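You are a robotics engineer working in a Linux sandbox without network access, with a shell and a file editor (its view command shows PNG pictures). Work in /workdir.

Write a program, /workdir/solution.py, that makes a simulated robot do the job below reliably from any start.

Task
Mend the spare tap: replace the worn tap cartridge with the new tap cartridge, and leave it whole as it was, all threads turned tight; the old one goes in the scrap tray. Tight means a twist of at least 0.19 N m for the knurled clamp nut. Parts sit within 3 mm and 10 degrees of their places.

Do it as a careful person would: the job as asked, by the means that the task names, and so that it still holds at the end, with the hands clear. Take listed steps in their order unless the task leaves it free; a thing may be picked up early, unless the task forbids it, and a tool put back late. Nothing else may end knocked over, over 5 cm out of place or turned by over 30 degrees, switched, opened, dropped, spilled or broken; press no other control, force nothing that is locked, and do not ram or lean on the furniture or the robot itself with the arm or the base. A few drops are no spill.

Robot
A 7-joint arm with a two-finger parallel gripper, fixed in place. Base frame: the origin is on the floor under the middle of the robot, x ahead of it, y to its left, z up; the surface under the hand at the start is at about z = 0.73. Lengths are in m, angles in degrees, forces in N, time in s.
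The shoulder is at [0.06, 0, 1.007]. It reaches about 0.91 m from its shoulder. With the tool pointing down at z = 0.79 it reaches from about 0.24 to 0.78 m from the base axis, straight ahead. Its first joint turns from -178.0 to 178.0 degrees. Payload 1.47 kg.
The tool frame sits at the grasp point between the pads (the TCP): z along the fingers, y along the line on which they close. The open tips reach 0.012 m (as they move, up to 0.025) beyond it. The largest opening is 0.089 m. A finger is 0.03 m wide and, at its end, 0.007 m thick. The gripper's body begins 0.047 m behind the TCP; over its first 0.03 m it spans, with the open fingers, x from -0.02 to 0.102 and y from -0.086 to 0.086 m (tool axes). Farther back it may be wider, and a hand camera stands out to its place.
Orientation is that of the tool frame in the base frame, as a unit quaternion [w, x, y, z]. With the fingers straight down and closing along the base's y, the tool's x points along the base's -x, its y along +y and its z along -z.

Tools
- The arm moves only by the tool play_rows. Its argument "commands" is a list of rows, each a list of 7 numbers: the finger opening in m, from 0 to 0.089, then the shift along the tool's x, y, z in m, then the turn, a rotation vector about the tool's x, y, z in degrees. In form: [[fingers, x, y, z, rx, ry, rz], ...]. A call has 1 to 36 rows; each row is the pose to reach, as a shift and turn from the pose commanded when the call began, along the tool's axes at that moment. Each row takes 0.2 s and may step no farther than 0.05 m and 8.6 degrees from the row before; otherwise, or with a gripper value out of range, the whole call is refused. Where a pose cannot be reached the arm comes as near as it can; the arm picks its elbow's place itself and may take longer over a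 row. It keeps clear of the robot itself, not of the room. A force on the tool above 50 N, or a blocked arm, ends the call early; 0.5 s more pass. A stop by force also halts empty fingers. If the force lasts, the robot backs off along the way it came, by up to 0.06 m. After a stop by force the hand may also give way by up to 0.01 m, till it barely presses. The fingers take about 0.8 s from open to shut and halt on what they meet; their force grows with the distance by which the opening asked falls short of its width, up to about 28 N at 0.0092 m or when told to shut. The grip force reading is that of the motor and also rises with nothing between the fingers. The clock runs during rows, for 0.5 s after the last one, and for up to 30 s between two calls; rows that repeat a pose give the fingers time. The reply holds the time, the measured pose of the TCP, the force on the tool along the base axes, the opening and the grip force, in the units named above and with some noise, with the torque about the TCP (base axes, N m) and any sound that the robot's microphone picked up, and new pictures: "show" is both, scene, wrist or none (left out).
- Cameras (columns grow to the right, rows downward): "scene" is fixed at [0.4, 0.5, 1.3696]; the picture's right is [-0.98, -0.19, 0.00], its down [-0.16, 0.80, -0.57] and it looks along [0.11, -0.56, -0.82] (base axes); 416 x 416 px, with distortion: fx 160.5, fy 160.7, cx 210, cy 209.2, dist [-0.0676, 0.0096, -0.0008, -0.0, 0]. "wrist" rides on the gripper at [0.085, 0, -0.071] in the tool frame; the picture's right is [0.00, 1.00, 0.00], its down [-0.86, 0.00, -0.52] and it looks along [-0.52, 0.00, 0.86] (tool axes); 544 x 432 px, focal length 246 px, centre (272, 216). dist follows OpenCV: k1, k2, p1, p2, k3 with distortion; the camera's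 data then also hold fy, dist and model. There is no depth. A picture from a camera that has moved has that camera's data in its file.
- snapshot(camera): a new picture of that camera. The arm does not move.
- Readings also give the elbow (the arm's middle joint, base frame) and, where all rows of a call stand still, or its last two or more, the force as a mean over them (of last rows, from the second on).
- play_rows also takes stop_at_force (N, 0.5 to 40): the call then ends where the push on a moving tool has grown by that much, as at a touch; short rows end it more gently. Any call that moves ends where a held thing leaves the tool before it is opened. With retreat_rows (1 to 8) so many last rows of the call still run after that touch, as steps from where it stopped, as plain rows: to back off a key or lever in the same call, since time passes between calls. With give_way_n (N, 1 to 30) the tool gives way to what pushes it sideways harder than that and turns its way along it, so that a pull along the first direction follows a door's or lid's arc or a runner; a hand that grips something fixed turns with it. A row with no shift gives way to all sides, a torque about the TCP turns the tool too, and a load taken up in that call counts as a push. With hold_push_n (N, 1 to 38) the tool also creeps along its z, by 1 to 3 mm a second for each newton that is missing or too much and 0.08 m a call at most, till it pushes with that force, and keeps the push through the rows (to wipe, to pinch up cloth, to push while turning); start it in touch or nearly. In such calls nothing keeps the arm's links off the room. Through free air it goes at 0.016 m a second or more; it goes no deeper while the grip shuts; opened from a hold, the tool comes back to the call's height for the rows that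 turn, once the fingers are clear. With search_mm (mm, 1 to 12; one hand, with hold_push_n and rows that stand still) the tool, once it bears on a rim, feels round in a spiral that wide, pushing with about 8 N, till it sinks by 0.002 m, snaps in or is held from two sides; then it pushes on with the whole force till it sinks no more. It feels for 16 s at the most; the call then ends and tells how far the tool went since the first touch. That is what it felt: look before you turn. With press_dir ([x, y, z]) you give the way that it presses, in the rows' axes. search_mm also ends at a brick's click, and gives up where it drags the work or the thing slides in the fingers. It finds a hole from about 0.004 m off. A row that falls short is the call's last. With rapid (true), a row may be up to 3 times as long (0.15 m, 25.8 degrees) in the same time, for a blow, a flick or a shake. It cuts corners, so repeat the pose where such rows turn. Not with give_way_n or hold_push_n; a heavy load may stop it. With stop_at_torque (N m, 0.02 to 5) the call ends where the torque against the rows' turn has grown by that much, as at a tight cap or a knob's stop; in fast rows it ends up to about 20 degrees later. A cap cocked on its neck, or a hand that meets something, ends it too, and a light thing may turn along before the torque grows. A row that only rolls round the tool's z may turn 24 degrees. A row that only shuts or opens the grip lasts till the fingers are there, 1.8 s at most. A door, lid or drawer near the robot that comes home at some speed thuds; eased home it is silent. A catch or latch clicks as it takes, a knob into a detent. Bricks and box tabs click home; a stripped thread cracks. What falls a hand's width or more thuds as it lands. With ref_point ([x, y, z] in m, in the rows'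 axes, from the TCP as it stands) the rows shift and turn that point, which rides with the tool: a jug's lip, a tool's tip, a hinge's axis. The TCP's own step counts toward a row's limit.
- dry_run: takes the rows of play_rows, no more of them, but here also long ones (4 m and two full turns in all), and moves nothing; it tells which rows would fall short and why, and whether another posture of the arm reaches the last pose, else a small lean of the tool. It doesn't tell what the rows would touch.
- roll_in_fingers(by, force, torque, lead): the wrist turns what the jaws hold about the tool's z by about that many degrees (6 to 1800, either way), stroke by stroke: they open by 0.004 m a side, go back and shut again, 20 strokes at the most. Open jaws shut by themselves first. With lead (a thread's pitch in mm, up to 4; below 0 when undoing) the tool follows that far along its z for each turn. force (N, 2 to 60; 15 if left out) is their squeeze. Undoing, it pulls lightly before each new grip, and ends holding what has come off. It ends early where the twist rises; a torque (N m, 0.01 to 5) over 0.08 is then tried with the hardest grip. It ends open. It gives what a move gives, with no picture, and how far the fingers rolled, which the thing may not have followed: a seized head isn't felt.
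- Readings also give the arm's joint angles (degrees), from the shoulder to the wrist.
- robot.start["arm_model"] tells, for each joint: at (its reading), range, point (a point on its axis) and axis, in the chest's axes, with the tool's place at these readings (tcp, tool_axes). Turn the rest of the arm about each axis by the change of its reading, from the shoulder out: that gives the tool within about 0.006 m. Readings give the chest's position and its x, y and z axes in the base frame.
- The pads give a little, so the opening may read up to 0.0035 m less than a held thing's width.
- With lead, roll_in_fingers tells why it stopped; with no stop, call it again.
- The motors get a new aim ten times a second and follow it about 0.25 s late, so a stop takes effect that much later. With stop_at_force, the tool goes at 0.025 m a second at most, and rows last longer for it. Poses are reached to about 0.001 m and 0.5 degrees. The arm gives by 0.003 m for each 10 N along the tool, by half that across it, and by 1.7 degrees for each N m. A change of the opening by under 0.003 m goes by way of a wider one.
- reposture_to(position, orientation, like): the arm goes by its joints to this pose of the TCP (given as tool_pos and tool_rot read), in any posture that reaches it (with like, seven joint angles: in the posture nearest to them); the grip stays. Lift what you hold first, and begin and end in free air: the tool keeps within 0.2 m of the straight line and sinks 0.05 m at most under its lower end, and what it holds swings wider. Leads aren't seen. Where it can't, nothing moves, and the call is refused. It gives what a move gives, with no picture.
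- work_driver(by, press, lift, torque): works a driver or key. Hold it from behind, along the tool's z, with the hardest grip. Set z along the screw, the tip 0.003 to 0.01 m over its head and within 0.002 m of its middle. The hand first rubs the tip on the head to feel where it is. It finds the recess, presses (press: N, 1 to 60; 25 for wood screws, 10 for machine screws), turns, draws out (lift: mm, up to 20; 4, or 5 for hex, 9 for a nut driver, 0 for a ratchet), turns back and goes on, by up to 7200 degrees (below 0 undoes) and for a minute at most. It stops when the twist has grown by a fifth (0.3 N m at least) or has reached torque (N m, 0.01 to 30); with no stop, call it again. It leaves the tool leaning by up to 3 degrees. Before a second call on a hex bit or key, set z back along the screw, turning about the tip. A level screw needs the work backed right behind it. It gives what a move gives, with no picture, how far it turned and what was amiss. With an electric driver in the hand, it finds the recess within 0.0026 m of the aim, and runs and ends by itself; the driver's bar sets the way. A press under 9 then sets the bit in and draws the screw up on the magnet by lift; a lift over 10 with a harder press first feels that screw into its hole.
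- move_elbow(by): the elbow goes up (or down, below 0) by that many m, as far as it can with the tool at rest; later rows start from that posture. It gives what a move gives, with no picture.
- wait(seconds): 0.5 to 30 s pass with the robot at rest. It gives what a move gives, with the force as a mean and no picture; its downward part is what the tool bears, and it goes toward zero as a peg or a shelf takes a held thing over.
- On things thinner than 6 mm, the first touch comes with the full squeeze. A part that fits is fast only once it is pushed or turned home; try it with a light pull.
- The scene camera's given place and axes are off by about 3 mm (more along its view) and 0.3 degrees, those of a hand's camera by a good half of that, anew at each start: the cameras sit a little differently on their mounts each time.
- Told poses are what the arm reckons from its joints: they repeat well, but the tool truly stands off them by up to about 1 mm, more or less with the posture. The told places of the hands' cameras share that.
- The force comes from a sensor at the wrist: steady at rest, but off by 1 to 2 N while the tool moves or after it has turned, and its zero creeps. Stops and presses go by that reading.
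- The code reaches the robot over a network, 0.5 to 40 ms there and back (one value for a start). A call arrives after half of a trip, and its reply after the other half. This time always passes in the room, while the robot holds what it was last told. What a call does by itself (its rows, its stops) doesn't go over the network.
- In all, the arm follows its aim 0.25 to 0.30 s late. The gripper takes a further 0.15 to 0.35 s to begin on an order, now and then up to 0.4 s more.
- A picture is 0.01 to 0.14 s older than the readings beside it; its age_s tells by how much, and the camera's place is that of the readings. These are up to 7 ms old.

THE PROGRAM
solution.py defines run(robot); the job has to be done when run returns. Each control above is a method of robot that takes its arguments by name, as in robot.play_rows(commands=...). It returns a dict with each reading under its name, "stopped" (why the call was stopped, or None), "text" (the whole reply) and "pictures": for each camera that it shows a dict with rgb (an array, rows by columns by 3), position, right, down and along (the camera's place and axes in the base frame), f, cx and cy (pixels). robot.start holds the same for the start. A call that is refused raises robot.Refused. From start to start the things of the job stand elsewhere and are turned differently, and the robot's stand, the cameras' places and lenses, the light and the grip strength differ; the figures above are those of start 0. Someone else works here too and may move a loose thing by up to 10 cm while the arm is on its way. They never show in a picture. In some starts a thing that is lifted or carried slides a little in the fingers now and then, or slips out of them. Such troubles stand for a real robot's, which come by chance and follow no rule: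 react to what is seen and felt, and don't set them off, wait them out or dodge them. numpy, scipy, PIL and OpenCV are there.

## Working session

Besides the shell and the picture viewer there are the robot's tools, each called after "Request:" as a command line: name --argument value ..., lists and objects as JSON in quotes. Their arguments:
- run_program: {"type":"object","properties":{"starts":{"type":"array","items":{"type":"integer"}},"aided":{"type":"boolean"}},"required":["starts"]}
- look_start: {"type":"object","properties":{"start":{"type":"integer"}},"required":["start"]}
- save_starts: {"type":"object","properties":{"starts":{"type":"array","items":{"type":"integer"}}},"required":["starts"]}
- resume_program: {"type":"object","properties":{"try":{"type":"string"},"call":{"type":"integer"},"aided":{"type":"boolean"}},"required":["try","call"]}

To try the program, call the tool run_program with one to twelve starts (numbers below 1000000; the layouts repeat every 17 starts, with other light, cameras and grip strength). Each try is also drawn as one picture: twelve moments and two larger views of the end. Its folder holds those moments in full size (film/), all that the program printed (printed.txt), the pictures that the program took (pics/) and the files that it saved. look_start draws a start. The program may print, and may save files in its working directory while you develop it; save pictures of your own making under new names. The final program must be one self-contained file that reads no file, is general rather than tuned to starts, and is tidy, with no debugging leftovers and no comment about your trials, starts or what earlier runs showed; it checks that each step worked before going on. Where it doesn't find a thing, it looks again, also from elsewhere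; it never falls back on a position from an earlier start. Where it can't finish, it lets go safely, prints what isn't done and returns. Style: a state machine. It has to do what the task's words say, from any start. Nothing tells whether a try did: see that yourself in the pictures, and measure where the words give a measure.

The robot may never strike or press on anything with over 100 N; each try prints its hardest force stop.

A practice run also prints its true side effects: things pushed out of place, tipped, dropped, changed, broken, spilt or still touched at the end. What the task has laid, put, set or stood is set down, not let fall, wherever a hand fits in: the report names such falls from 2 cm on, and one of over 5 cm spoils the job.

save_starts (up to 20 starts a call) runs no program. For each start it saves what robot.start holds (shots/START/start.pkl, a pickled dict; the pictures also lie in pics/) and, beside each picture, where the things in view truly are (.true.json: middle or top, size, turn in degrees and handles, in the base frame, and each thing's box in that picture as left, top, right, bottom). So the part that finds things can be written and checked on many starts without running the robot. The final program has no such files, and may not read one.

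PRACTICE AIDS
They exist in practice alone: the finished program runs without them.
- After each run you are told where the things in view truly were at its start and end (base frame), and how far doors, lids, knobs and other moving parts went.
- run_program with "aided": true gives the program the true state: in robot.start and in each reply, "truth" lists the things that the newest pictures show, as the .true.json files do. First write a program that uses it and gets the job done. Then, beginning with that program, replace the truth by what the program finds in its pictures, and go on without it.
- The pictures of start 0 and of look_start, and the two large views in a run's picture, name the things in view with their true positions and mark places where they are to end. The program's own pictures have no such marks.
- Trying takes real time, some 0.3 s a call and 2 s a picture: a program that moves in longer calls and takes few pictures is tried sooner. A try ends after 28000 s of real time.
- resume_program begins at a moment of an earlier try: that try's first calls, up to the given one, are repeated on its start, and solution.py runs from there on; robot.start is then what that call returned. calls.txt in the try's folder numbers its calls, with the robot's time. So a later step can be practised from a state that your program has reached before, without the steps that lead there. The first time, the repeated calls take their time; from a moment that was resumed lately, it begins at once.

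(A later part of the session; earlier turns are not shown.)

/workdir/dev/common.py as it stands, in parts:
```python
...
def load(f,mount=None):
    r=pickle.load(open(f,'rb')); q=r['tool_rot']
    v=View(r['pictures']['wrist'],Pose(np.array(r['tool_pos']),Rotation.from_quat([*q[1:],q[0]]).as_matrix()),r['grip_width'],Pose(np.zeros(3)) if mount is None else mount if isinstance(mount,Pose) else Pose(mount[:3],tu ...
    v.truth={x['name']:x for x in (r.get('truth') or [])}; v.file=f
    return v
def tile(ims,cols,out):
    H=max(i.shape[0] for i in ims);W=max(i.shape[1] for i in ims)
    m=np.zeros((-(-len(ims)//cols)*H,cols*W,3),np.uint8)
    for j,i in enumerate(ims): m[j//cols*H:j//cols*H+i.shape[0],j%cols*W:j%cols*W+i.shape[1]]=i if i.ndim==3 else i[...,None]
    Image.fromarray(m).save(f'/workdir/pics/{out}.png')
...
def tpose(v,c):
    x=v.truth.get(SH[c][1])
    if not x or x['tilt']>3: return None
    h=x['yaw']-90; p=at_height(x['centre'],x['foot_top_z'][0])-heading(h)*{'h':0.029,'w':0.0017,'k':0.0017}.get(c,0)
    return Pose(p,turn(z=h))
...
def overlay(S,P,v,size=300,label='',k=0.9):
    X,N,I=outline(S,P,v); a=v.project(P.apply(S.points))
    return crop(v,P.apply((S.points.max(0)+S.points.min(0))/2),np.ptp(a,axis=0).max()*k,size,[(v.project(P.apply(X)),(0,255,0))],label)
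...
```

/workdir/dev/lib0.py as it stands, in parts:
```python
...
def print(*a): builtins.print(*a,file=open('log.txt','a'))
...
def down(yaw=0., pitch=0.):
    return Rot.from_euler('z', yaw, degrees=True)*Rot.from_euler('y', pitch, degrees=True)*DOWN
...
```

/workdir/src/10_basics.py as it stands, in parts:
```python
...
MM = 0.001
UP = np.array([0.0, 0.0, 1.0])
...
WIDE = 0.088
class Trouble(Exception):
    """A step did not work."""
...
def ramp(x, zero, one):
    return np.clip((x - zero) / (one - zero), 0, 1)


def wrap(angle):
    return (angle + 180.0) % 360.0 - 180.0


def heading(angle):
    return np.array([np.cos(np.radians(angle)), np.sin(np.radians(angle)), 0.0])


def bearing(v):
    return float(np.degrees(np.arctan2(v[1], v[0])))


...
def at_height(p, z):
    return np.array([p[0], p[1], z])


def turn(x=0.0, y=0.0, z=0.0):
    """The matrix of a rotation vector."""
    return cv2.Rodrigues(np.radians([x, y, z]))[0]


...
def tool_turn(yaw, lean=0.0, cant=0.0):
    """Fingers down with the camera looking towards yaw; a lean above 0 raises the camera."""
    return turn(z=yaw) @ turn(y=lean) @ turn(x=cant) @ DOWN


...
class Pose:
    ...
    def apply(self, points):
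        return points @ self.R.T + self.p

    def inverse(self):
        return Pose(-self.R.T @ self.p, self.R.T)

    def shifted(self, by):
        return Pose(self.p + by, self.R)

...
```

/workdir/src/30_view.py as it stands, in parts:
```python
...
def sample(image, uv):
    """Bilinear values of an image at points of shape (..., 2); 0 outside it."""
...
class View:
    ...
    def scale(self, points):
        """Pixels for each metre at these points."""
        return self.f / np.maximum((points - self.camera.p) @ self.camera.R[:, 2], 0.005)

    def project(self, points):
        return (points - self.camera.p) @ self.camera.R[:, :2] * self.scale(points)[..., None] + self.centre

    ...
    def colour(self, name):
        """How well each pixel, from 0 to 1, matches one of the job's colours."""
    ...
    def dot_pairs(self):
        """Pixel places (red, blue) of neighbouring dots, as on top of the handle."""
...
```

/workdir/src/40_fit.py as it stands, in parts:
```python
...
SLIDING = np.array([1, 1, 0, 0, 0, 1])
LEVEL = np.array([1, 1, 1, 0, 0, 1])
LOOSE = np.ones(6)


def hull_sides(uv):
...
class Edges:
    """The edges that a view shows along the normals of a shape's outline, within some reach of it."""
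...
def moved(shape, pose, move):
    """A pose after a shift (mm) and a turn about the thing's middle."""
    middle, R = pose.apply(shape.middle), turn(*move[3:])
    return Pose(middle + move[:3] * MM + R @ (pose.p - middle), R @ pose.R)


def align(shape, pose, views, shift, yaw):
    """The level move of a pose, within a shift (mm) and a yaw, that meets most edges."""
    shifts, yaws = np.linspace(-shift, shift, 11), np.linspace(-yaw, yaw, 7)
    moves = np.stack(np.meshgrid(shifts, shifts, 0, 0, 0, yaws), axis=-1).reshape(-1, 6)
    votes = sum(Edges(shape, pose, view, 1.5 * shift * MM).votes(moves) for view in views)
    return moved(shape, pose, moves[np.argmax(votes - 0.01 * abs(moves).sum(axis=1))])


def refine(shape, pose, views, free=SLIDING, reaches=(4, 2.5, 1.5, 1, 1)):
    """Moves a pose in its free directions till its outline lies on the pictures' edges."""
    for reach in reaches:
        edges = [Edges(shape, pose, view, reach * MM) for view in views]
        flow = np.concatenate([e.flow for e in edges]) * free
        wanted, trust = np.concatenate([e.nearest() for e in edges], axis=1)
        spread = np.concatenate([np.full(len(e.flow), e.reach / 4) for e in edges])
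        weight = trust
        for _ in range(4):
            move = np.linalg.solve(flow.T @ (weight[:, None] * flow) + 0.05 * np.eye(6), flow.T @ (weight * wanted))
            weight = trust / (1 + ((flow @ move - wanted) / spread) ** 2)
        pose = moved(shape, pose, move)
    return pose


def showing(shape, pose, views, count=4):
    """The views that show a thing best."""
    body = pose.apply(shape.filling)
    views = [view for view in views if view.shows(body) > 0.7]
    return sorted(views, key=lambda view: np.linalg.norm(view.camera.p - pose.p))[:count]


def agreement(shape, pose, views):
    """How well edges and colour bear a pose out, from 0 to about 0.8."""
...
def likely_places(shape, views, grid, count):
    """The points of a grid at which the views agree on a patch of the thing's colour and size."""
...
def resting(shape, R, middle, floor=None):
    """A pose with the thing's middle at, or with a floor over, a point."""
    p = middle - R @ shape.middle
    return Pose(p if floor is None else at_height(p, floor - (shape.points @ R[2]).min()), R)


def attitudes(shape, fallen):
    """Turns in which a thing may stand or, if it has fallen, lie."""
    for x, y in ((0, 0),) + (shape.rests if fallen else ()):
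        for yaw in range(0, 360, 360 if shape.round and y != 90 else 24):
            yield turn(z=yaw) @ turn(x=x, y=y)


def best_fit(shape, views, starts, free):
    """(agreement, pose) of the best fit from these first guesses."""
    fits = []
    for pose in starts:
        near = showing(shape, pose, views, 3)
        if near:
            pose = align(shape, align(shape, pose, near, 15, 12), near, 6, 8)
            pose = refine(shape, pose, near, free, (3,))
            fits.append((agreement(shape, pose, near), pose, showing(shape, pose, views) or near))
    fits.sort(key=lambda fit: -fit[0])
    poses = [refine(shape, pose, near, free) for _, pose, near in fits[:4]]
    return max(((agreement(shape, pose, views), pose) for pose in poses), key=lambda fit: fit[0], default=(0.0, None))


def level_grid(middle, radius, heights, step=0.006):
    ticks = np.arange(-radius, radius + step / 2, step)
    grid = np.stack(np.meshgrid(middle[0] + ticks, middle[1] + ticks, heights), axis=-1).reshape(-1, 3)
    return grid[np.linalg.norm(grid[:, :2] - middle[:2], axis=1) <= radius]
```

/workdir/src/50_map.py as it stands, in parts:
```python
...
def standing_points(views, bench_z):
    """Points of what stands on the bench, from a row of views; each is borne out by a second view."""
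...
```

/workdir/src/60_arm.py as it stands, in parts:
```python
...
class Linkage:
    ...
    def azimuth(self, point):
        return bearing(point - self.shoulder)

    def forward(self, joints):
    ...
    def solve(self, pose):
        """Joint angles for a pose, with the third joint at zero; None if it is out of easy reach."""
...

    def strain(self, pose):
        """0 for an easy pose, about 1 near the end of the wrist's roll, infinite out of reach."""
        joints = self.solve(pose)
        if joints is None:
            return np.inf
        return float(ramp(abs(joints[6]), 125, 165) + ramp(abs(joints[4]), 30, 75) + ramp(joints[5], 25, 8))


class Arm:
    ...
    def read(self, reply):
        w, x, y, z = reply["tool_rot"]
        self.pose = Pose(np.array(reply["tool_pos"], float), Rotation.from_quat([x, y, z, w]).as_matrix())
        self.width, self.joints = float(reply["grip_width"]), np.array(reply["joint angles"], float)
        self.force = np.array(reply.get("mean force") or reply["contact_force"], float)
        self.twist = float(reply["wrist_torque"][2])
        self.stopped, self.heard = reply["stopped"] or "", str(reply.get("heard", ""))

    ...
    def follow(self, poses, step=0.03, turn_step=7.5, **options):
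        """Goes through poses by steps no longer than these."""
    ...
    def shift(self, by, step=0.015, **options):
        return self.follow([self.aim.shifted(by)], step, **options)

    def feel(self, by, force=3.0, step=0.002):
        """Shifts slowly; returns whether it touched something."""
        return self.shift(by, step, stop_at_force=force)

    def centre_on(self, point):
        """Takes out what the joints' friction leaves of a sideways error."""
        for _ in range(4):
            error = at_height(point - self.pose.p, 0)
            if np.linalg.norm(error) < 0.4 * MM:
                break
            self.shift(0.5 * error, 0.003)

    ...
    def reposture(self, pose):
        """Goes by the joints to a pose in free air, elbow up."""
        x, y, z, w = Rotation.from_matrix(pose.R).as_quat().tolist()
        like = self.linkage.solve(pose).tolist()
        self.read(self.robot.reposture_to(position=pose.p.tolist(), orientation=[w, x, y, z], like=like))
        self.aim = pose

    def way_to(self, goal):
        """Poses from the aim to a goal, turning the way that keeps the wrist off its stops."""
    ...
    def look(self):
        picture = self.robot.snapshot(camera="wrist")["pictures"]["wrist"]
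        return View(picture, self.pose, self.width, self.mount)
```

View /workdir/pics/a.png

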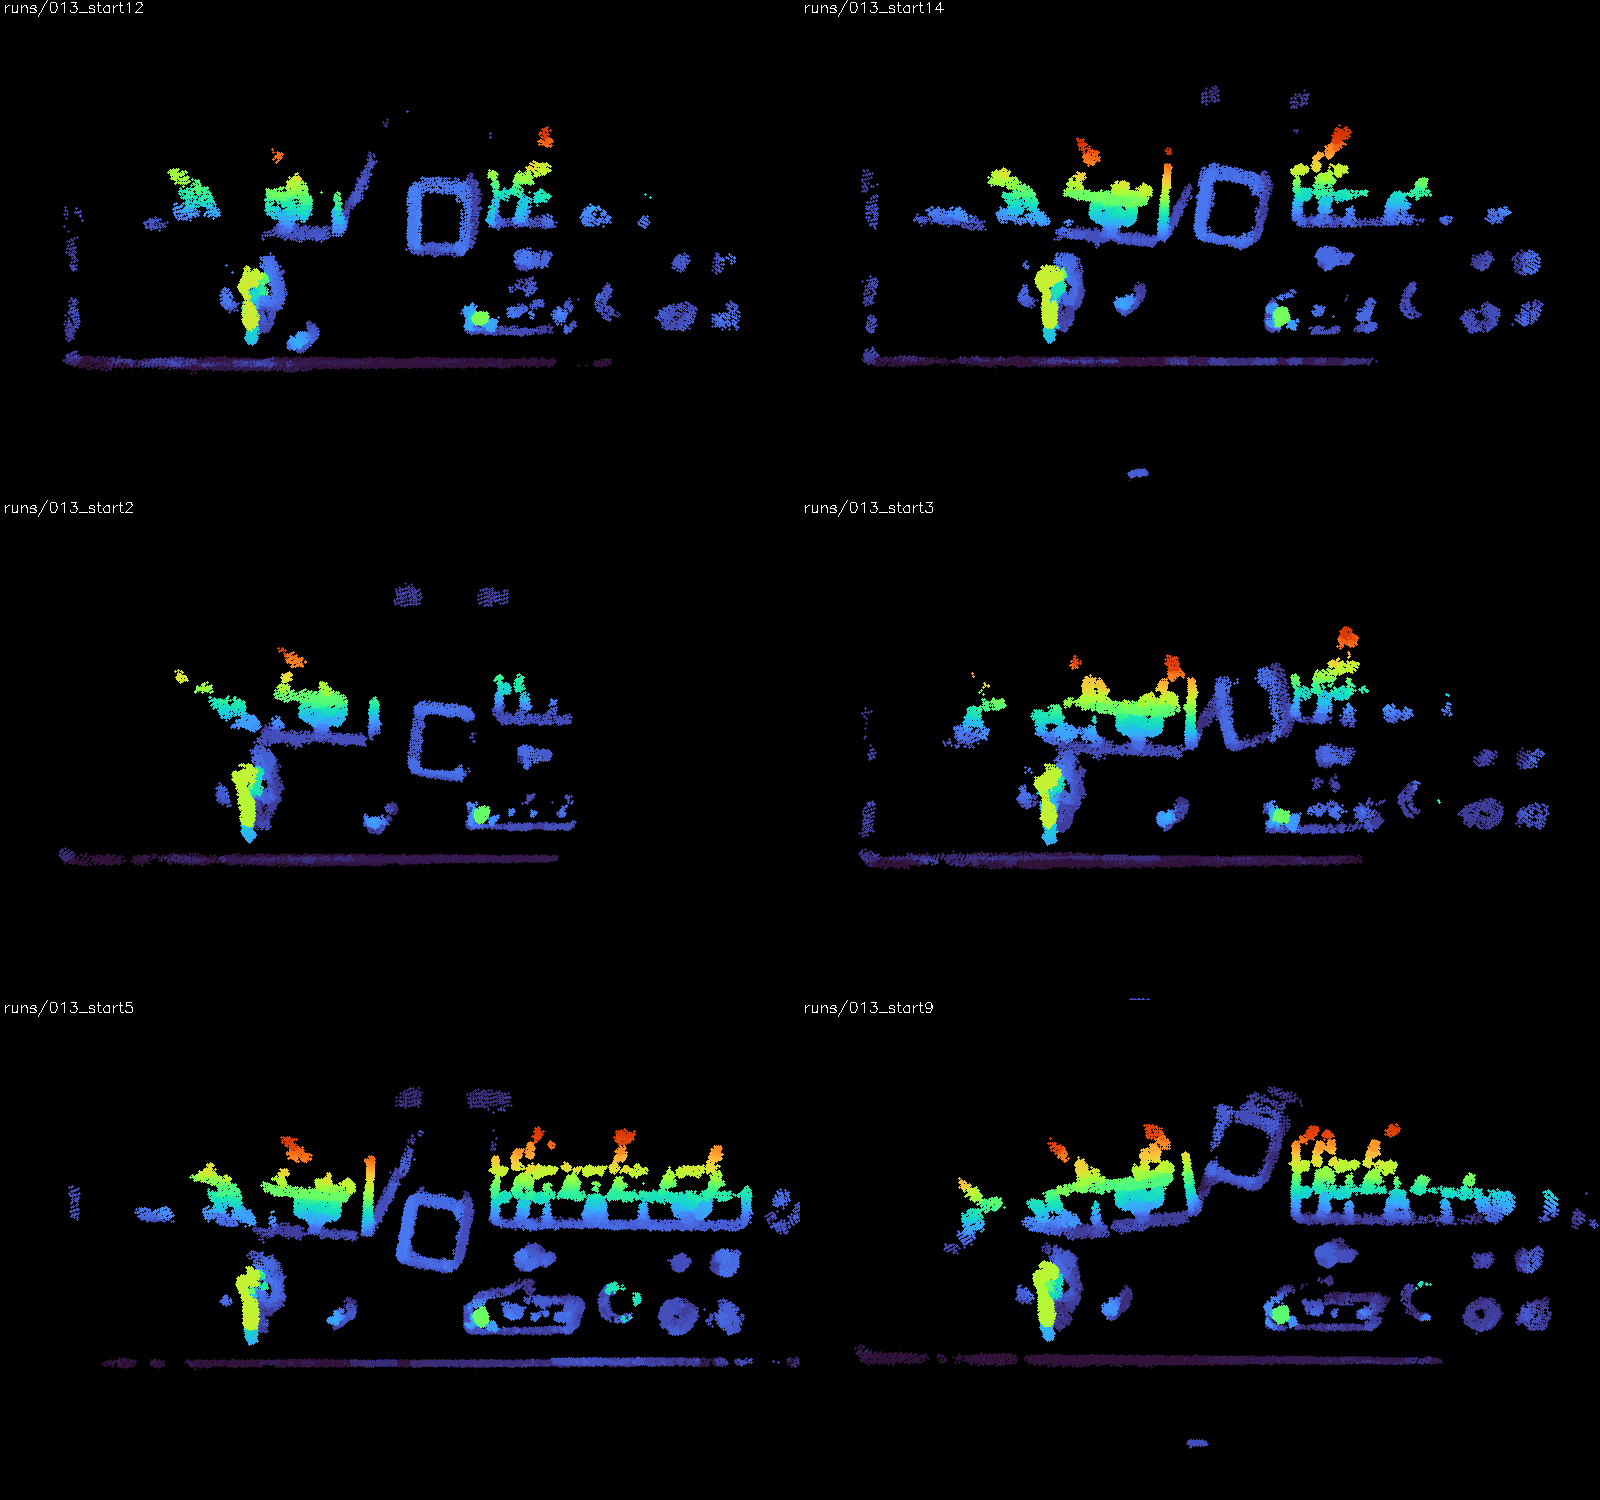

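```bash
cd /workdir && cat > src/20_shapes.py <<'EOF'
# ---------------------------------------------------------------- shapes (outlines given in mm)

def box(xs, ys, zs):
    return np.array([[x, y, z] for x in xs for y in ys for z in zs], float) * MM


def ring(radius, z, count=36):
    a = np.linspace(0, 2 * np.pi, count, endpoint=False)
    return np.stack([radius * np.cos(a), radius * np.sin(a), np.full(count, z)], axis=1) * MM


def lathe(*profile):
    return np.concatenate([ring(radius, z) for radius, z in profile])


def faces(block):
    return np.unique(ConvexHull(block).equations.round(5), axis=0)


def outside_by(solids, points):
    """About how far points lie outside some convex solids, given by their faces; below 0 inside."""
    return np.min([(points @ planes[:, :3].T + planes[:, 3]).max(axis=1) for planes in solids], axis=0)


@dataclass(eq=False)
class Shape:
    """A thing in its own frame: origin at its foot, z up its axis, x towards its lever, key or spout."""
    name: str
    colour: str
    pieces: list  # convex, the main one first
    width: float = 0.0
    holes: tuple = ()  # (radius, height, +1 if it faces up or -1)
    round: bool = False
    rests: tuple = ()  # turns about x and y in which it can lie when it has fallen
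    grip: tuple = ()  # (height of the TCP, width) for a grip from above
    pinch: tuple = ()  # (point, width) for a grip when it has fallen
    seat: float = 0.0  # height of its foot over the bench when it is fitted
    entry: float = 0.0  # how far over its seat it first meets the tap

    @cached_property
    def points(self):
        return np.concatenate(self.pieces)

    @cached_property
    def height(self):
        return float(self.points[:, 2].max())

    @cached_property
    def middle(self):
        return UP * self.pieces[0][:, 2].max() / 2

    @cached_property
    def solids(self):
        return [faces(piece) for piece in self.pieces]

    @cached_property
    def filling(self):
        """Points inside the pieces that have the thing's colour."""
        return np.concatenate([piece.mean(axis=0) * (1 - share) + share * piece[::len(piece) // 14 + 1]
                               for piece in self.pieces[:2] for share in (0.45, 0.8)])

    @cached_property
    def skin(self):
        """Points all over its surface, about 6 mm apart."""
        shares = np.array([(i, j, 24 - i - j) for i in range(25) for j in range(25 - i)]) / 24
        points = np.concatenate([(shares @ piece[ConvexHull(piece).simplices]).reshape(-1, 3) for piece in self.pieces])
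        return points[np.unique(np.round(points / 0.006), axis=0, return_index=True)[1]]


def cartridge(name, colour):
    body, collar = lathe((12.3, 0), (12.3, 35.5)), lathe((8.7, 35.5), (8.7, 46))
    stem = box((-3.9, 3.9), (-3.9, 3.9), (46, 67.7))
    return Shape(name, colour, [body, collar, stem], width=0.025, rests=((0, 90),),
                 grip=(0.073, 0.008), pinch=((0, 0, 0.025), 0.025), seat=0.078, entry=0.024)


HANDLE = Shape("handle", "black", [lathe((19.6, 0), (19.8, 23.6), (18, 26)), box((0, 77.4), (-7.6, 7.6), (19, 23.8))],
               width=0.040, rests=((0, 180), (90, 9), (-90, 9)),
               grip=(0.028, 0.040), pinch=((0.038, 0, 0.0215), 0.015), seat=0.130, entry=0.016)
COVER = Shape("cover", "grey", [lathe((24.3, 0), (24.5, 28), (22.5, 33), (15, 36))],
              width=0.049, holes=((9.9, 35.8, 1), (22, 0, -1)), round=True, rests=((0, 90), (0, 180)),
              grip=(0.030, 0.049), pinch=((0, 0, 0.019), 0.049), seat=0.088, entry=0.030)
NUT = Shape("clamp nut", "brass", [lathe((20.8, 0), (20.9, 26.2), (20, 27))],
            width=0.042, holes=((9.4, 27, 1), (16.5, 0, -1)), round=True, rests=((0, 90), (0, 180)),
            grip=(0.028, 0.042), pinch=((0, 0, 0.019), 0.042), seat=0.091, entry=0.011)
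WORN = cartridge("worn cartridge", "brown")
NEW = cartridge("new cartridge", "blue")
TRAY = Shape("scrap tray", "red", [np.r_[box((-51, 51), (-41, 41), [0]), box((-54.5, 54.5), (-44.5, 44.5), [25])]],
             width=0.1)
TAP = Shape("tap", "grey", [lathe((23, 0), (23, 88), (16, 102)), box((-42, 42), (-42, 42), (0, 12)),
                            np.r_[box([20], (-9, 9), (36, 58)), box([104], (-9, 9), (56, 84))]])
TAP_HEIGHT = HANDLE.seat + HANDLE.height
TRAY_FLOOR = 0.004
DOTS = np.array([[0, -0.0039, HANDLE.height], [0, 0.0039, HANDLE.height]])  # red and blue, on the handle
KEY = box([15], (-1, 1), (4, 7, 10))  # red, on the cartridge
PITCH, THREAD_TURNS = 0.0015, 4


def tip_reach(opening):
    """How far the finger tips stand beyond the TCP: they swing on arcs."""
    return float(np.sqrt(0.055 ** 2 - (opening / 2 - 0.009) ** 2) - 0.030)


def gripper_blocks(opening):
    """Convex blocks, in the tool frame, of the pads, the knuckles and the palm."""
    tip, gap = tip_reach(opening) / MM, opening / 2 / MM
    pad = np.r_[box((-15, 15), (gap, gap + 7), [tip]), box((-16, 16), (gap, gap + 16), [tip - 36])]
    joint = np.r_[box((-16, 16), (gap, gap + 17), [tip - 36]), box((-16, 16), (gap, gap + 34), [tip - 58])]
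    links = np.r_[box((-16, 16), (gap, gap + 40), [tip - 60]), box((-16, 16), (10, 58), [-91])]
    palm = np.r_[box((-24, 24), (-54, 54), [-47]), box((-28, 28), (-56, 56), [-77])]
    return [block * [1, side, 1] for block in (pad, joint, links) for side in (1, -1)] + [palm]


@lru_cache(maxsize=None)
def hand_shape(opening):
    body = np.r_[box((-28, 28), (-56, 56), [-77]), box((-42, 42), (-56, 56), (-100, -150))]
    camera = np.r_[box((60, 104), (-24, 24), [-58]), box((30, 117), (-24, 24), (-78, -150))]
    wrist = lathe((46, -150), (46, -290))[::3]
    return Shape("hand", "black", gripper_blocks(opening) + [body, camera, wrist])


EOF
cat >> src/50_map.py <<'EOF'


class Bench:
    """The bench around the tap: where it is bare, what stands on it, and where the job's things are."""
    CELL = 0.01
    CORNER = np.array([-0.45, -0.7])  # of the mapped area, in the tap's frame
    SIZE = (90, 150)

    def __init__(self, tap):
        self.tap, self.z = tap, float(tap.p[2])
        self.things = {TAP: tap, **{part: self.seat(part) for part in (WORN, NUT, COVER, HANDLE)}}
        self.clutter = np.zeros((0, 3))
        cells = np.moveaxis(np.indices(self.SIZE), 0, -1) * self.CELL + self.CORNER
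        self.cells = tap.apply(np.dstack([cells, np.zeros(self.SIZE)]))
        self.to_edge, self.to_clutter = np.zeros(self.SIZE), np.zeros(self.SIZE)

    def seat(self, part):
        return self.tap.shifted(UP * part.seat)

    def cell(self, points):
        index = np.round((self.tap.inverse().apply(points)[..., :2] - self.CORNER) / self.CELL).astype(int)
        return tuple(np.clip(index, 0, np.array(self.SIZE) - 1).T)

    def chart(self, views):
        """Finds the bench's edges and the things on it that have no shape of their own here."""
        white = sum(sample(view.colour("white"), view.project(self.cells)) for view in views)
        seen = sum(sample(view.clear, view.project(self.cells)) for view in views)
        white = ndimage.binary_opening(white > 0.7 * seen + 0.3, iterations=2)
        labels, _ = ndimage.label(white)
        near = white & (np.linalg.norm(self.cells - self.tap.p, axis=2) < 0.12)
        if not near.any():
            raise Trouble("no bare bench is seen around the tap")
        top = np.zeros(self.SIZE, np.uint8)
        cv2.fillConvexPoly(top, cv2.convexHull(cv2.findNonZero(np.isin(labels, labels[near]).astype(np.uint8))), 1)
        self.to_edge = ndimage.distance_transform_edt(top) * self.CELL

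        points = standing_points(views, self.z)
        points = points[points[:, 2] - self.z > np.where(self.to_edge[self.cell(points)] > 0.03, 0.012, 0.05)]
        for shape, pose in self.things.items():
            points = points[outside_by(shape.solids, pose.inverse().apply(points)) > 0.022]
        heights = np.zeros(self.SIZE)
        np.maximum.at(heights, self.cell(points), points[:, 2] - self.z)
        heights = ndimage.grey_closing(heights, size=(3, 11))
        self.to_clutter = ndimage.distance_transform_edt(heights == 0) * self.CELL
        self.clutter = np.concatenate([(self.cells + (heights - below)[..., None] * UP)[heights > below]
                                       for below in np.arange(0, 0.3, 0.03)])

    def obstacles(self, without=None):
        return np.concatenate([self.clutter] + [pose.apply(shape.skin) for shape, pose in self.things.items()
                                                if shape is not without])

    def gap(self, shape, pose, obstacles):
        """How near a shape comes to the obstacles, up to 0.03."""
        local = pose.inverse().apply(obstacles)
        local = local[np.all((local > shape.points.min(axis=0) - 0.03) & (local < shape.points.max(axis=0) + 0.03), axis=1)]
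        return float(outside_by(shape.solids, local).min(initial=0.03))

    def free_spots(self, near):
        """Bare places on the bench; those near a point and far from the edge come first."""
        spots = self.cells[::2, ::2][((self.to_edge > 0.055) & (self.to_clutter > 0.04))[::2, ::2]]
        spots = spots[cKDTree(self.obstacles()[:, :2]).query(spots[:, :2])[0] > 0.05]
        cost = np.linalg.norm(spots[:, :2] - near[:2], axis=1) + 0.12 * ramp(self.to_edge[self.cell(spots)], 0.12, 0.05)
        return spots[np.argsort(cost)]

    def in_tray(self, shape, pose):
        local = (self.things[TRAY].inverse() @ pose).apply(shape.points)
        return bool(np.all(abs(local[:, :2]) < TRAY.points[:, :2].max(axis=0)) and local[:, 2].min() < 0.012)
EOF
cat >> src/40_fit.py <<'EOF'


def key_direction(pose, views):
    """The way that a standing cartridge's red key faces, or None if no view shows it."""
    yaws = np.arange(0, 360, 3)
    redness = np.zeros(len(yaws))
    for view in views:
        facing = ramp(abs(wrap(yaws - bearing(view.camera.p - pose.p))), 85, 70)
        keys = np.array([Pose(pose.p, turn(z=yaw)).apply(KEY) for yaw in yaws])
        r, g, b = np.moveaxis(np.log(sample(view.rgb, view.project(keys)) + 0.05), -1, 0)
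        redness += facing * ramp(r - np.maximum(g, b), 0.12, 0.45).mean(axis=1)
    if redness.max() < 0.25:
        return None
    off = wrap(yaws - yaws[redness.argmax()])
    return float(yaws[redness.argmax()] + np.average(off, weights=redness * (abs(off) < 25)))


def calibrate(views, handle):
    """The camera's mount and the handle's pose, from its dots seen all round at a known height."""
    sightings = []
    for view in views:
        expected = view.project(handle.apply(DOTS))
        reach = 0.02 * view.scale(handle.p)
        pairs = [pair for pair in view.dot_pairs() if np.linalg.norm((pair - expected).mean(axis=0)) < reach]
        if pairs:
            sightings.append((view, min(pairs, key=lambda pair: np.linalg.norm(np.diff(pair - expected, axis=0)))))
    if len(sightings) < 4:
        raise Trouble("the dots on the handle are not seen")

    def unpack(x):
        return Pose(x[:3] * MM, turn(*x[3:6])), Pose(handle.p + at_height(x[6:8] * MM, 0), turn(z=handle.yaw + x[8]))

    def misses(x):
        mount, pose = unpack(x)
        for view, _ in sightings:
            view.camera = view.told @ mount
        pixels = [(view.project(pose.apply(DOTS)) - pair).ravel() for view, pair in sightings]
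        return np.r_[np.concatenate(pixels) / 0.3, x[:3] / 2, x[3:6] / 0.2]

    result = least_squares(misses, np.zeros(9), loss="soft_l1", f_scale=2)
    if np.median(abs(result.fun)) > 2:
        raise Trouble("the views of the handle do not agree")
    return unpack(result.x)
EOF
cat > dev/t1.py <<'EOF'
exec(open('/workdir/dev/common.py').read())
M=pickle.load(open('dev/mounts.pkl','rb')); ims=[]
d='runs/011_start5'; T=tpose(load(d+'/map1.pkl'),'c'); T.p[2]=.73
for n in ('k_above','c_above','map3','h90'):
    v=load(f'{d}/{n}.pkl',M[d]); ims.append(overlay(TAP,T,v,400,n,0.6))
tile(ims,4,'a')
for d in M:
    vs=[load(f,M[d]) for f in glob.glob(d+'/[hc]*.pkl')]
    vs=[v for v in vs if tpose(v,'k')]; P=tpose(vs[0],'k'); k=key_direction(P,vs); print(d,None if k is None else round(wrap(k-P.yaw),1),min(abs(wrap(P.yaw-bearing(v.camera.p-P.p))) for v in vs))
EOF
python dev/t1.py
```

```text
runs/011_start0 0.7 10.19162562061291
runs/011_start10 None 7.744321793984511
runs/011_start13 -8.9 0.3836907837506942
runs/011_start15 7.2 30.134339699892564
runs/011_start2 -12.3 5.683493165397863
runs/011_start5 None 85.51760300071442
runs/011_start6 2.3 0.6264500535646675
runs/011_start7 None 128.55355070593737
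runs/009_start4 None 80.8082615715089
```

View /workdir/pics/a.png

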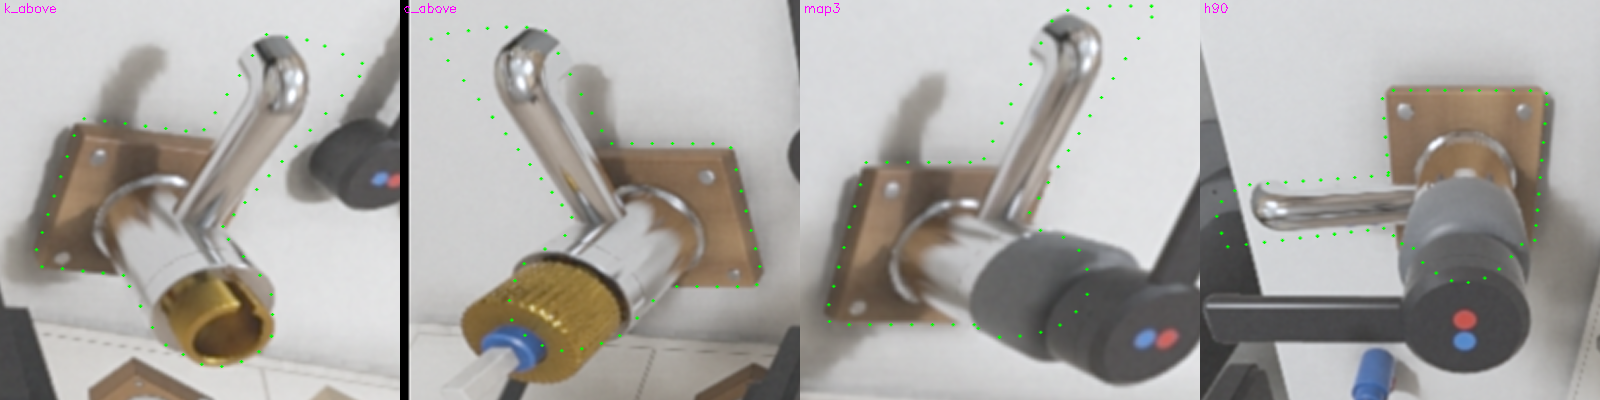

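```bash
cd /workdir && sed -i 's/box(\[104\], (-9, 9), (56, 84))/box([100], (-8, 8), (54, 77))/' src/20_shapes.py && cat > src/70_skills.py <<'EOF'


# ---------------------------------------------------------------- skills

SURE, LIKELY = 0.42, 0.25  # agreement of a pose with the pictures
SPARE = 0.022  # how much wider than a part the fingers open
LEANS = (-32.0, 58.0)  # how far the hand can lean with its finger tips at the bench
STROKE = 220.0


def cheapest(options, cost, enough=0.0):
    """The option of least cost, or the first that is good enough; None if none will do."""
    best, least = None, np.inf
    for option in options:
        value = cost(option)
        if value < least:
            best, least = option, value
        if least <= enough:
            break
    return best


class Hand:
    """What the hand can do at the bench: travel, look, grip and set down."""

    def __init__(self, arm, bench):
        self.arm, self.bench = arm, bench
        self.held, self.in_hand = None, None

    # Moving about

    def clearance(self, tool, obstacles, opening=None):
        hand = hand_shape(round(self.arm.width if opening is None else opening, 3))
        gaps = [self.bench.gap(hand, tool, obstacles)]
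        if self.held:
            gaps.append(self.bench.gap(self.held, tool @ self.in_hand, obstacles))
        return min(gaps)

    def awkwardness(self, tools, obstacles, opening):
        """0 for poses with room to spare, above them too, and infinite for ones that cannot be taken."""
        cost = 0.0
        for tool in tools:
            gap = min(self.clearance(tool.shifted(UP * rise), obstacles, opening) for rise in (0, 0.04))
            if gap < 0.001:
                return np.inf
            cost += 3 * ramp(gap, 0.022, 0) ** 2
        for tool in tools:
            cost += self.arm.linkage.strain(tool)
            if cost < np.inf and tool.tilt < 150:
                forearm = self.arm.linkage.forearm(tool)
                if min(cKDTree(forearm).query(obstacles)[0].min(), forearm[:, 2].min() - self.bench.z) < 0.085:
                    return np.inf
        return cost

    def lowest_clear(self, tool, obstacles, margin=0.018):
        """The pose, raised till the hand and what it holds are clear of everything."""
        lowest = tool.apply(hand_shape(round(self.arm.width, 3)).points)[:, 2].min()
        if self.held:
            lowest = min(lowest, (tool @ self.in_hand).apply(self.held.points)[:, 2].min())
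        tool = tool.shifted(UP * max(0.0, self.bench.z + margin - lowest))
        while self.clearance(tool, obstacles) < margin:
            tool = tool.shifted(UP * 0.01)
        return tool

    def travel(self, goal):
        """Goes to a pose, over whatever stands in the way."""
        way, obstacles = self.arm.way_to(goal), self.bench.obstacles()
        floor = min(way[0].p[2], goal.p[2])
        way[1:-1] = [Pose(at_height(pose.p, floor), pose.R) for pose in way[1:-1]]
        needed = np.array([self.lowest_clear(pose, obstacles).p[2] for pose in way])
        apart = abs(np.subtract.outer(np.arange(len(way)), np.arange(len(way))))
        heights = (needed - 0.03 * np.maximum(apart - 1, 0)).max(axis=1)
        path = [Pose(at_height(pose.p, z), pose.R) for pose, z in zip(way, heights)]
        self.arm.follow(path + [goal], 0.014 if self.held else 0.03)

    def over(self, point, roll, height):
        """The fingers pointing down over a point, with the wrist's last joint near roll."""
        return Pose(point + UP * height, tool_turn(self.arm.linkage.azimuth(point) - 180 - roll))

    def back_off(self):
        """Rises clear of what is near, and straightens the arm if its elbow has sagged."""
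        self.arm.follow([self.lowest_clear(self.arm.pose, self.bench.obstacles())], 0.012)
        if not self.held and (abs(self.arm.joints[2]) > 55 or abs(self.arm.joints[6]) > 165):
            self.straighten()

    def straighten(self):
        linkage = self.arm.linkage
        point = at_height(linkage.shoulder + 0.42 * heading(linkage.azimuth(self.arm.pose.p)), self.bench.z)
        self.travel(self.over(point, 0, 0.33))
        self.arm.reposture(self.over(point, 0, 0.33))

    # Looking

    def look_around(self, point, height, rolls=(-120, 0, 120)):
        """Pictures of a place from all round."""
        views, linkage = [], self.arm.linkage
        inward = heading(linkage.azimuth(point) + 180)
        for roll in sorted(rolls, reverse=bool(self.arm.joints[6] > 0)):
            for nearer in (0, 0.04, 0.08, 0.14, -0.06):
                tool = self.lowest_clear(self.over(point + nearer * inward, roll, height), self.bench.obstacles(), 0.025)
                if linkage.solve(tool) is not None:
                    self.travel(tool)
                    views.append(self.arm.look())
                    break
        return views

    def search(self, shape, views, middle, radius, fallen=True):
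        """(agreement, pose) of the best fit of a thing that stands or lies on the bench."""
        floor = self.bench.z
        places = likely_places(shape, views, level_grid(middle, radius, [floor + 0.016]), 4)
        fits = [best_fit(shape, views, [resting(shape, R, place, floor) for R in attitudes(shape, fallen)], SLIDING)
                for place in places]
        return max(fits, key=lambda fit: fit[0], default=(0.0, None))

    def search_aloft(self, shape, views, middle, radius, heights):
        """The same for a thing that may lean on, or be caught on, something else."""
        places = likely_places(shape, views, level_grid(middle, radius, self.bench.z + heights), 3)
        fits = [best_fit(shape, views, [resting(shape, R, place) for R in attitudes(shape, True, True)], LOOSE)
                for place in places]
        return max(fits, key=lambda fit: fit[0], default=(0.0, None))

    def track(self, view):
        """Notes things that a picture shows to have been moved."""
        for shape, pose in self.bench.things.items():
            loose = shape is not TAP and pose.p[2] < self.bench.z + 0.01
            if loose and showing(shape, pose, [view]):
                if agreement(shape, refine(shape, pose, [view]), [view]) < LIKELY:
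                    score, found = self.search(shape, [view], pose.p, 0.13, fallen=False)
                    if score > SURE:
                        self.bench.things[shape] = found

    def inspect(self, shape, place):
        """The pose of a thing near a place, from a close look all round; None if it is not there."""
        views = self.look_around(place, 0.1)
        aloft = place[2] > self.bench.z + 0.06
        score, pose = (0.0, None) if aloft else self.search(shape, views, place, 0.12)
        if shape.rests and (aloft or score < SURE or self.touches(shape, pose)):
            heights = np.arange(0.08, 0.17, 0.01) if aloft else np.array([0.016, 0.028, 0.04])
            rival, leaning = self.search_aloft(shape, views, place, 0.05, heights)
            if rival > 1.12 * score:
                score, pose = rival, leaning
        return pose if score > LIKELY + 0.05 else None

    def touches(self, shape, pose):
        return self.bench.gap(shape, pose, self.bench.obstacles(without=shape)) < 0.004

    def locate(self, shape, last_seen):
        """Finds a thing: where it was last seen, else around there, else along the bench."""
        self.bench.things.pop(shape, None)
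        self.arm.grip(WIDE)
        tap = self.bench.tap
        for middle in [last_seen] + [tap.apply(np.array([0.02, side, 0])) for side in (0.15, -0.12, 0.38)]:
            middle = at_height(middle, self.bench.z)
            score, pose = self.search(shape, self.look_around(middle, 0.24), middle, 0.3)
            if score > 0.6 * LIKELY:
                pose = self.inspect(shape, pose.apply(shape.middle))
                if pose:
                    self.bench.things[shape] = pose
                    return pose
        raise Trouble(f"the {shape.name} is nowhere to be seen")

    # Gripping

    def close_on(self, shape, pose, width):
        """Shuts the fingers on a part; they centre it between them."""
        self.arm.grip(0.0)
        if abs(self.arm.width - width) > 0.0045:
            self.arm.grip(width + SPARE)
            raise Trouble(f"the fingers missed the {shape.name}")
        self.arm.held_width = self.arm.width
        self.held, self.in_hand = shape, self.arm.pose.inverse() @ pose
        self.bench.things.pop(shape, None)

    def let_go(self, spare=SPARE):
        """Opens the fingers; returns where the part stands."""
        pose = self.bench.things[self.held] = self.arm.pose @ self.in_hand
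        self.held = None
        self.arm.grip(self.arm.width + spare)
        return pose

    def reach_down(self, tool):
        """Lowers the open fingers round a part."""
        self.arm.centre_on(tool.p)
        if self.arm.feel(UP * (tool.p[2] - self.arm.pose.p[2]), 4, 0.004):
            if self.arm.pose.p[2] > tool.p[2] + 0.004:
                raise Trouble("the fingers met something on the way down")
            self.arm.shift(UP * MM)

    def set_down(self, tool):
        """Carries the held part to a place and lowers it till it stands."""
        self.travel(tool.shifted(UP * 0.025))
        if not self.arm.feel(UP * -0.04) or self.arm.pose.p[2] > tool.p[2] + 0.016:
            raise Trouble(f"the {self.held.name} did not come to rest where it should")

    def top_of_tap(self, opening, expected):
        """The height at which the finger tips, opened this far, touch the tap."""
        self.arm.grip(opening)
        tip = tip_reach(opening)
        self.arm.follow([Pose(at_height(self.bench.tap.p, self.arm.aim.p[2]), self.arm.aim.R)])
        if not self.arm.feel(UP * (expected + tip + 0.012 - self.arm.pose.p[2]), 2.5, 0.004):
            if not self.arm.feel(UP * -0.036, 2.5, 0.001):
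                raise Trouble("the finger tips found nothing on the tap")
        height = self.arm.pose.p[2] - tip
        self.arm.shift(UP * 0.01)
        return height
EOF
python - <<'EOF'
s=open('/workdir/src/60_arm.py').read()
s=s.replace('''    def strain(self''','''    def forearm(self, pose):
        points = self.forward(self.solve(pose))[1]
        return np.linspace(points[5], points[3], 8)

    def strain(self''')
open('/workdir/src/60_arm.py','w').write(s)
s=open('/workdir/src/40_fit.py').read()
a=s.index("def align"); b=s.index("def refine")
s=s[:a]+'''def align(shape, pose, views, free, shift, angle):
    """The move of a pose, within a shift (mm) and an angle, that meets most edges."""
    moves = SPREAD * free * np.repeat([shift, angle], 3)
    votes = sum(Edges(shape, pose, view, 1.5 * shift * MM).votes(moves) for view in views)
    return moved(shape, pose, moves[np.argmax(votes - 0.01 * abs(moves).sum(axis=1))])


'''+s[b:]
s=s.replace("LOOSE = np.ones(6)\n","LOOSE = np.ones(6)\nSPREAD = np.random.default_rng(0).uniform(-1, 1, (900, 6))\n")
s=s.replace("align(shape, align(shape, pose, near, 15, 12), near, 6, 8)","align(shape, align(shape, pose, near, free, 14, 14), near, free, 6, 10)")
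a=s.index("def attitudes"); b=s.index("def best_fit")
s=s[:a]+'''def attitudes(shape, fallen=False, leaning=False):
    """Turns in which a thing may stand, lie or lean."""
    for x, y in ((0, 0),) + shape.rests * fallen + ((0, 45), (0, 135)) * leaning:
        for yaw in range(0, 360, 360 if shape.round and y % 180 == 0 else 24):
            yield turn(z=yaw) @ turn(y=y) @ turn(x=x)


'''+s[b:]
open('/workdir/src/40_fit.py','w').write(s)
EOF
```

```text
(no output)
```

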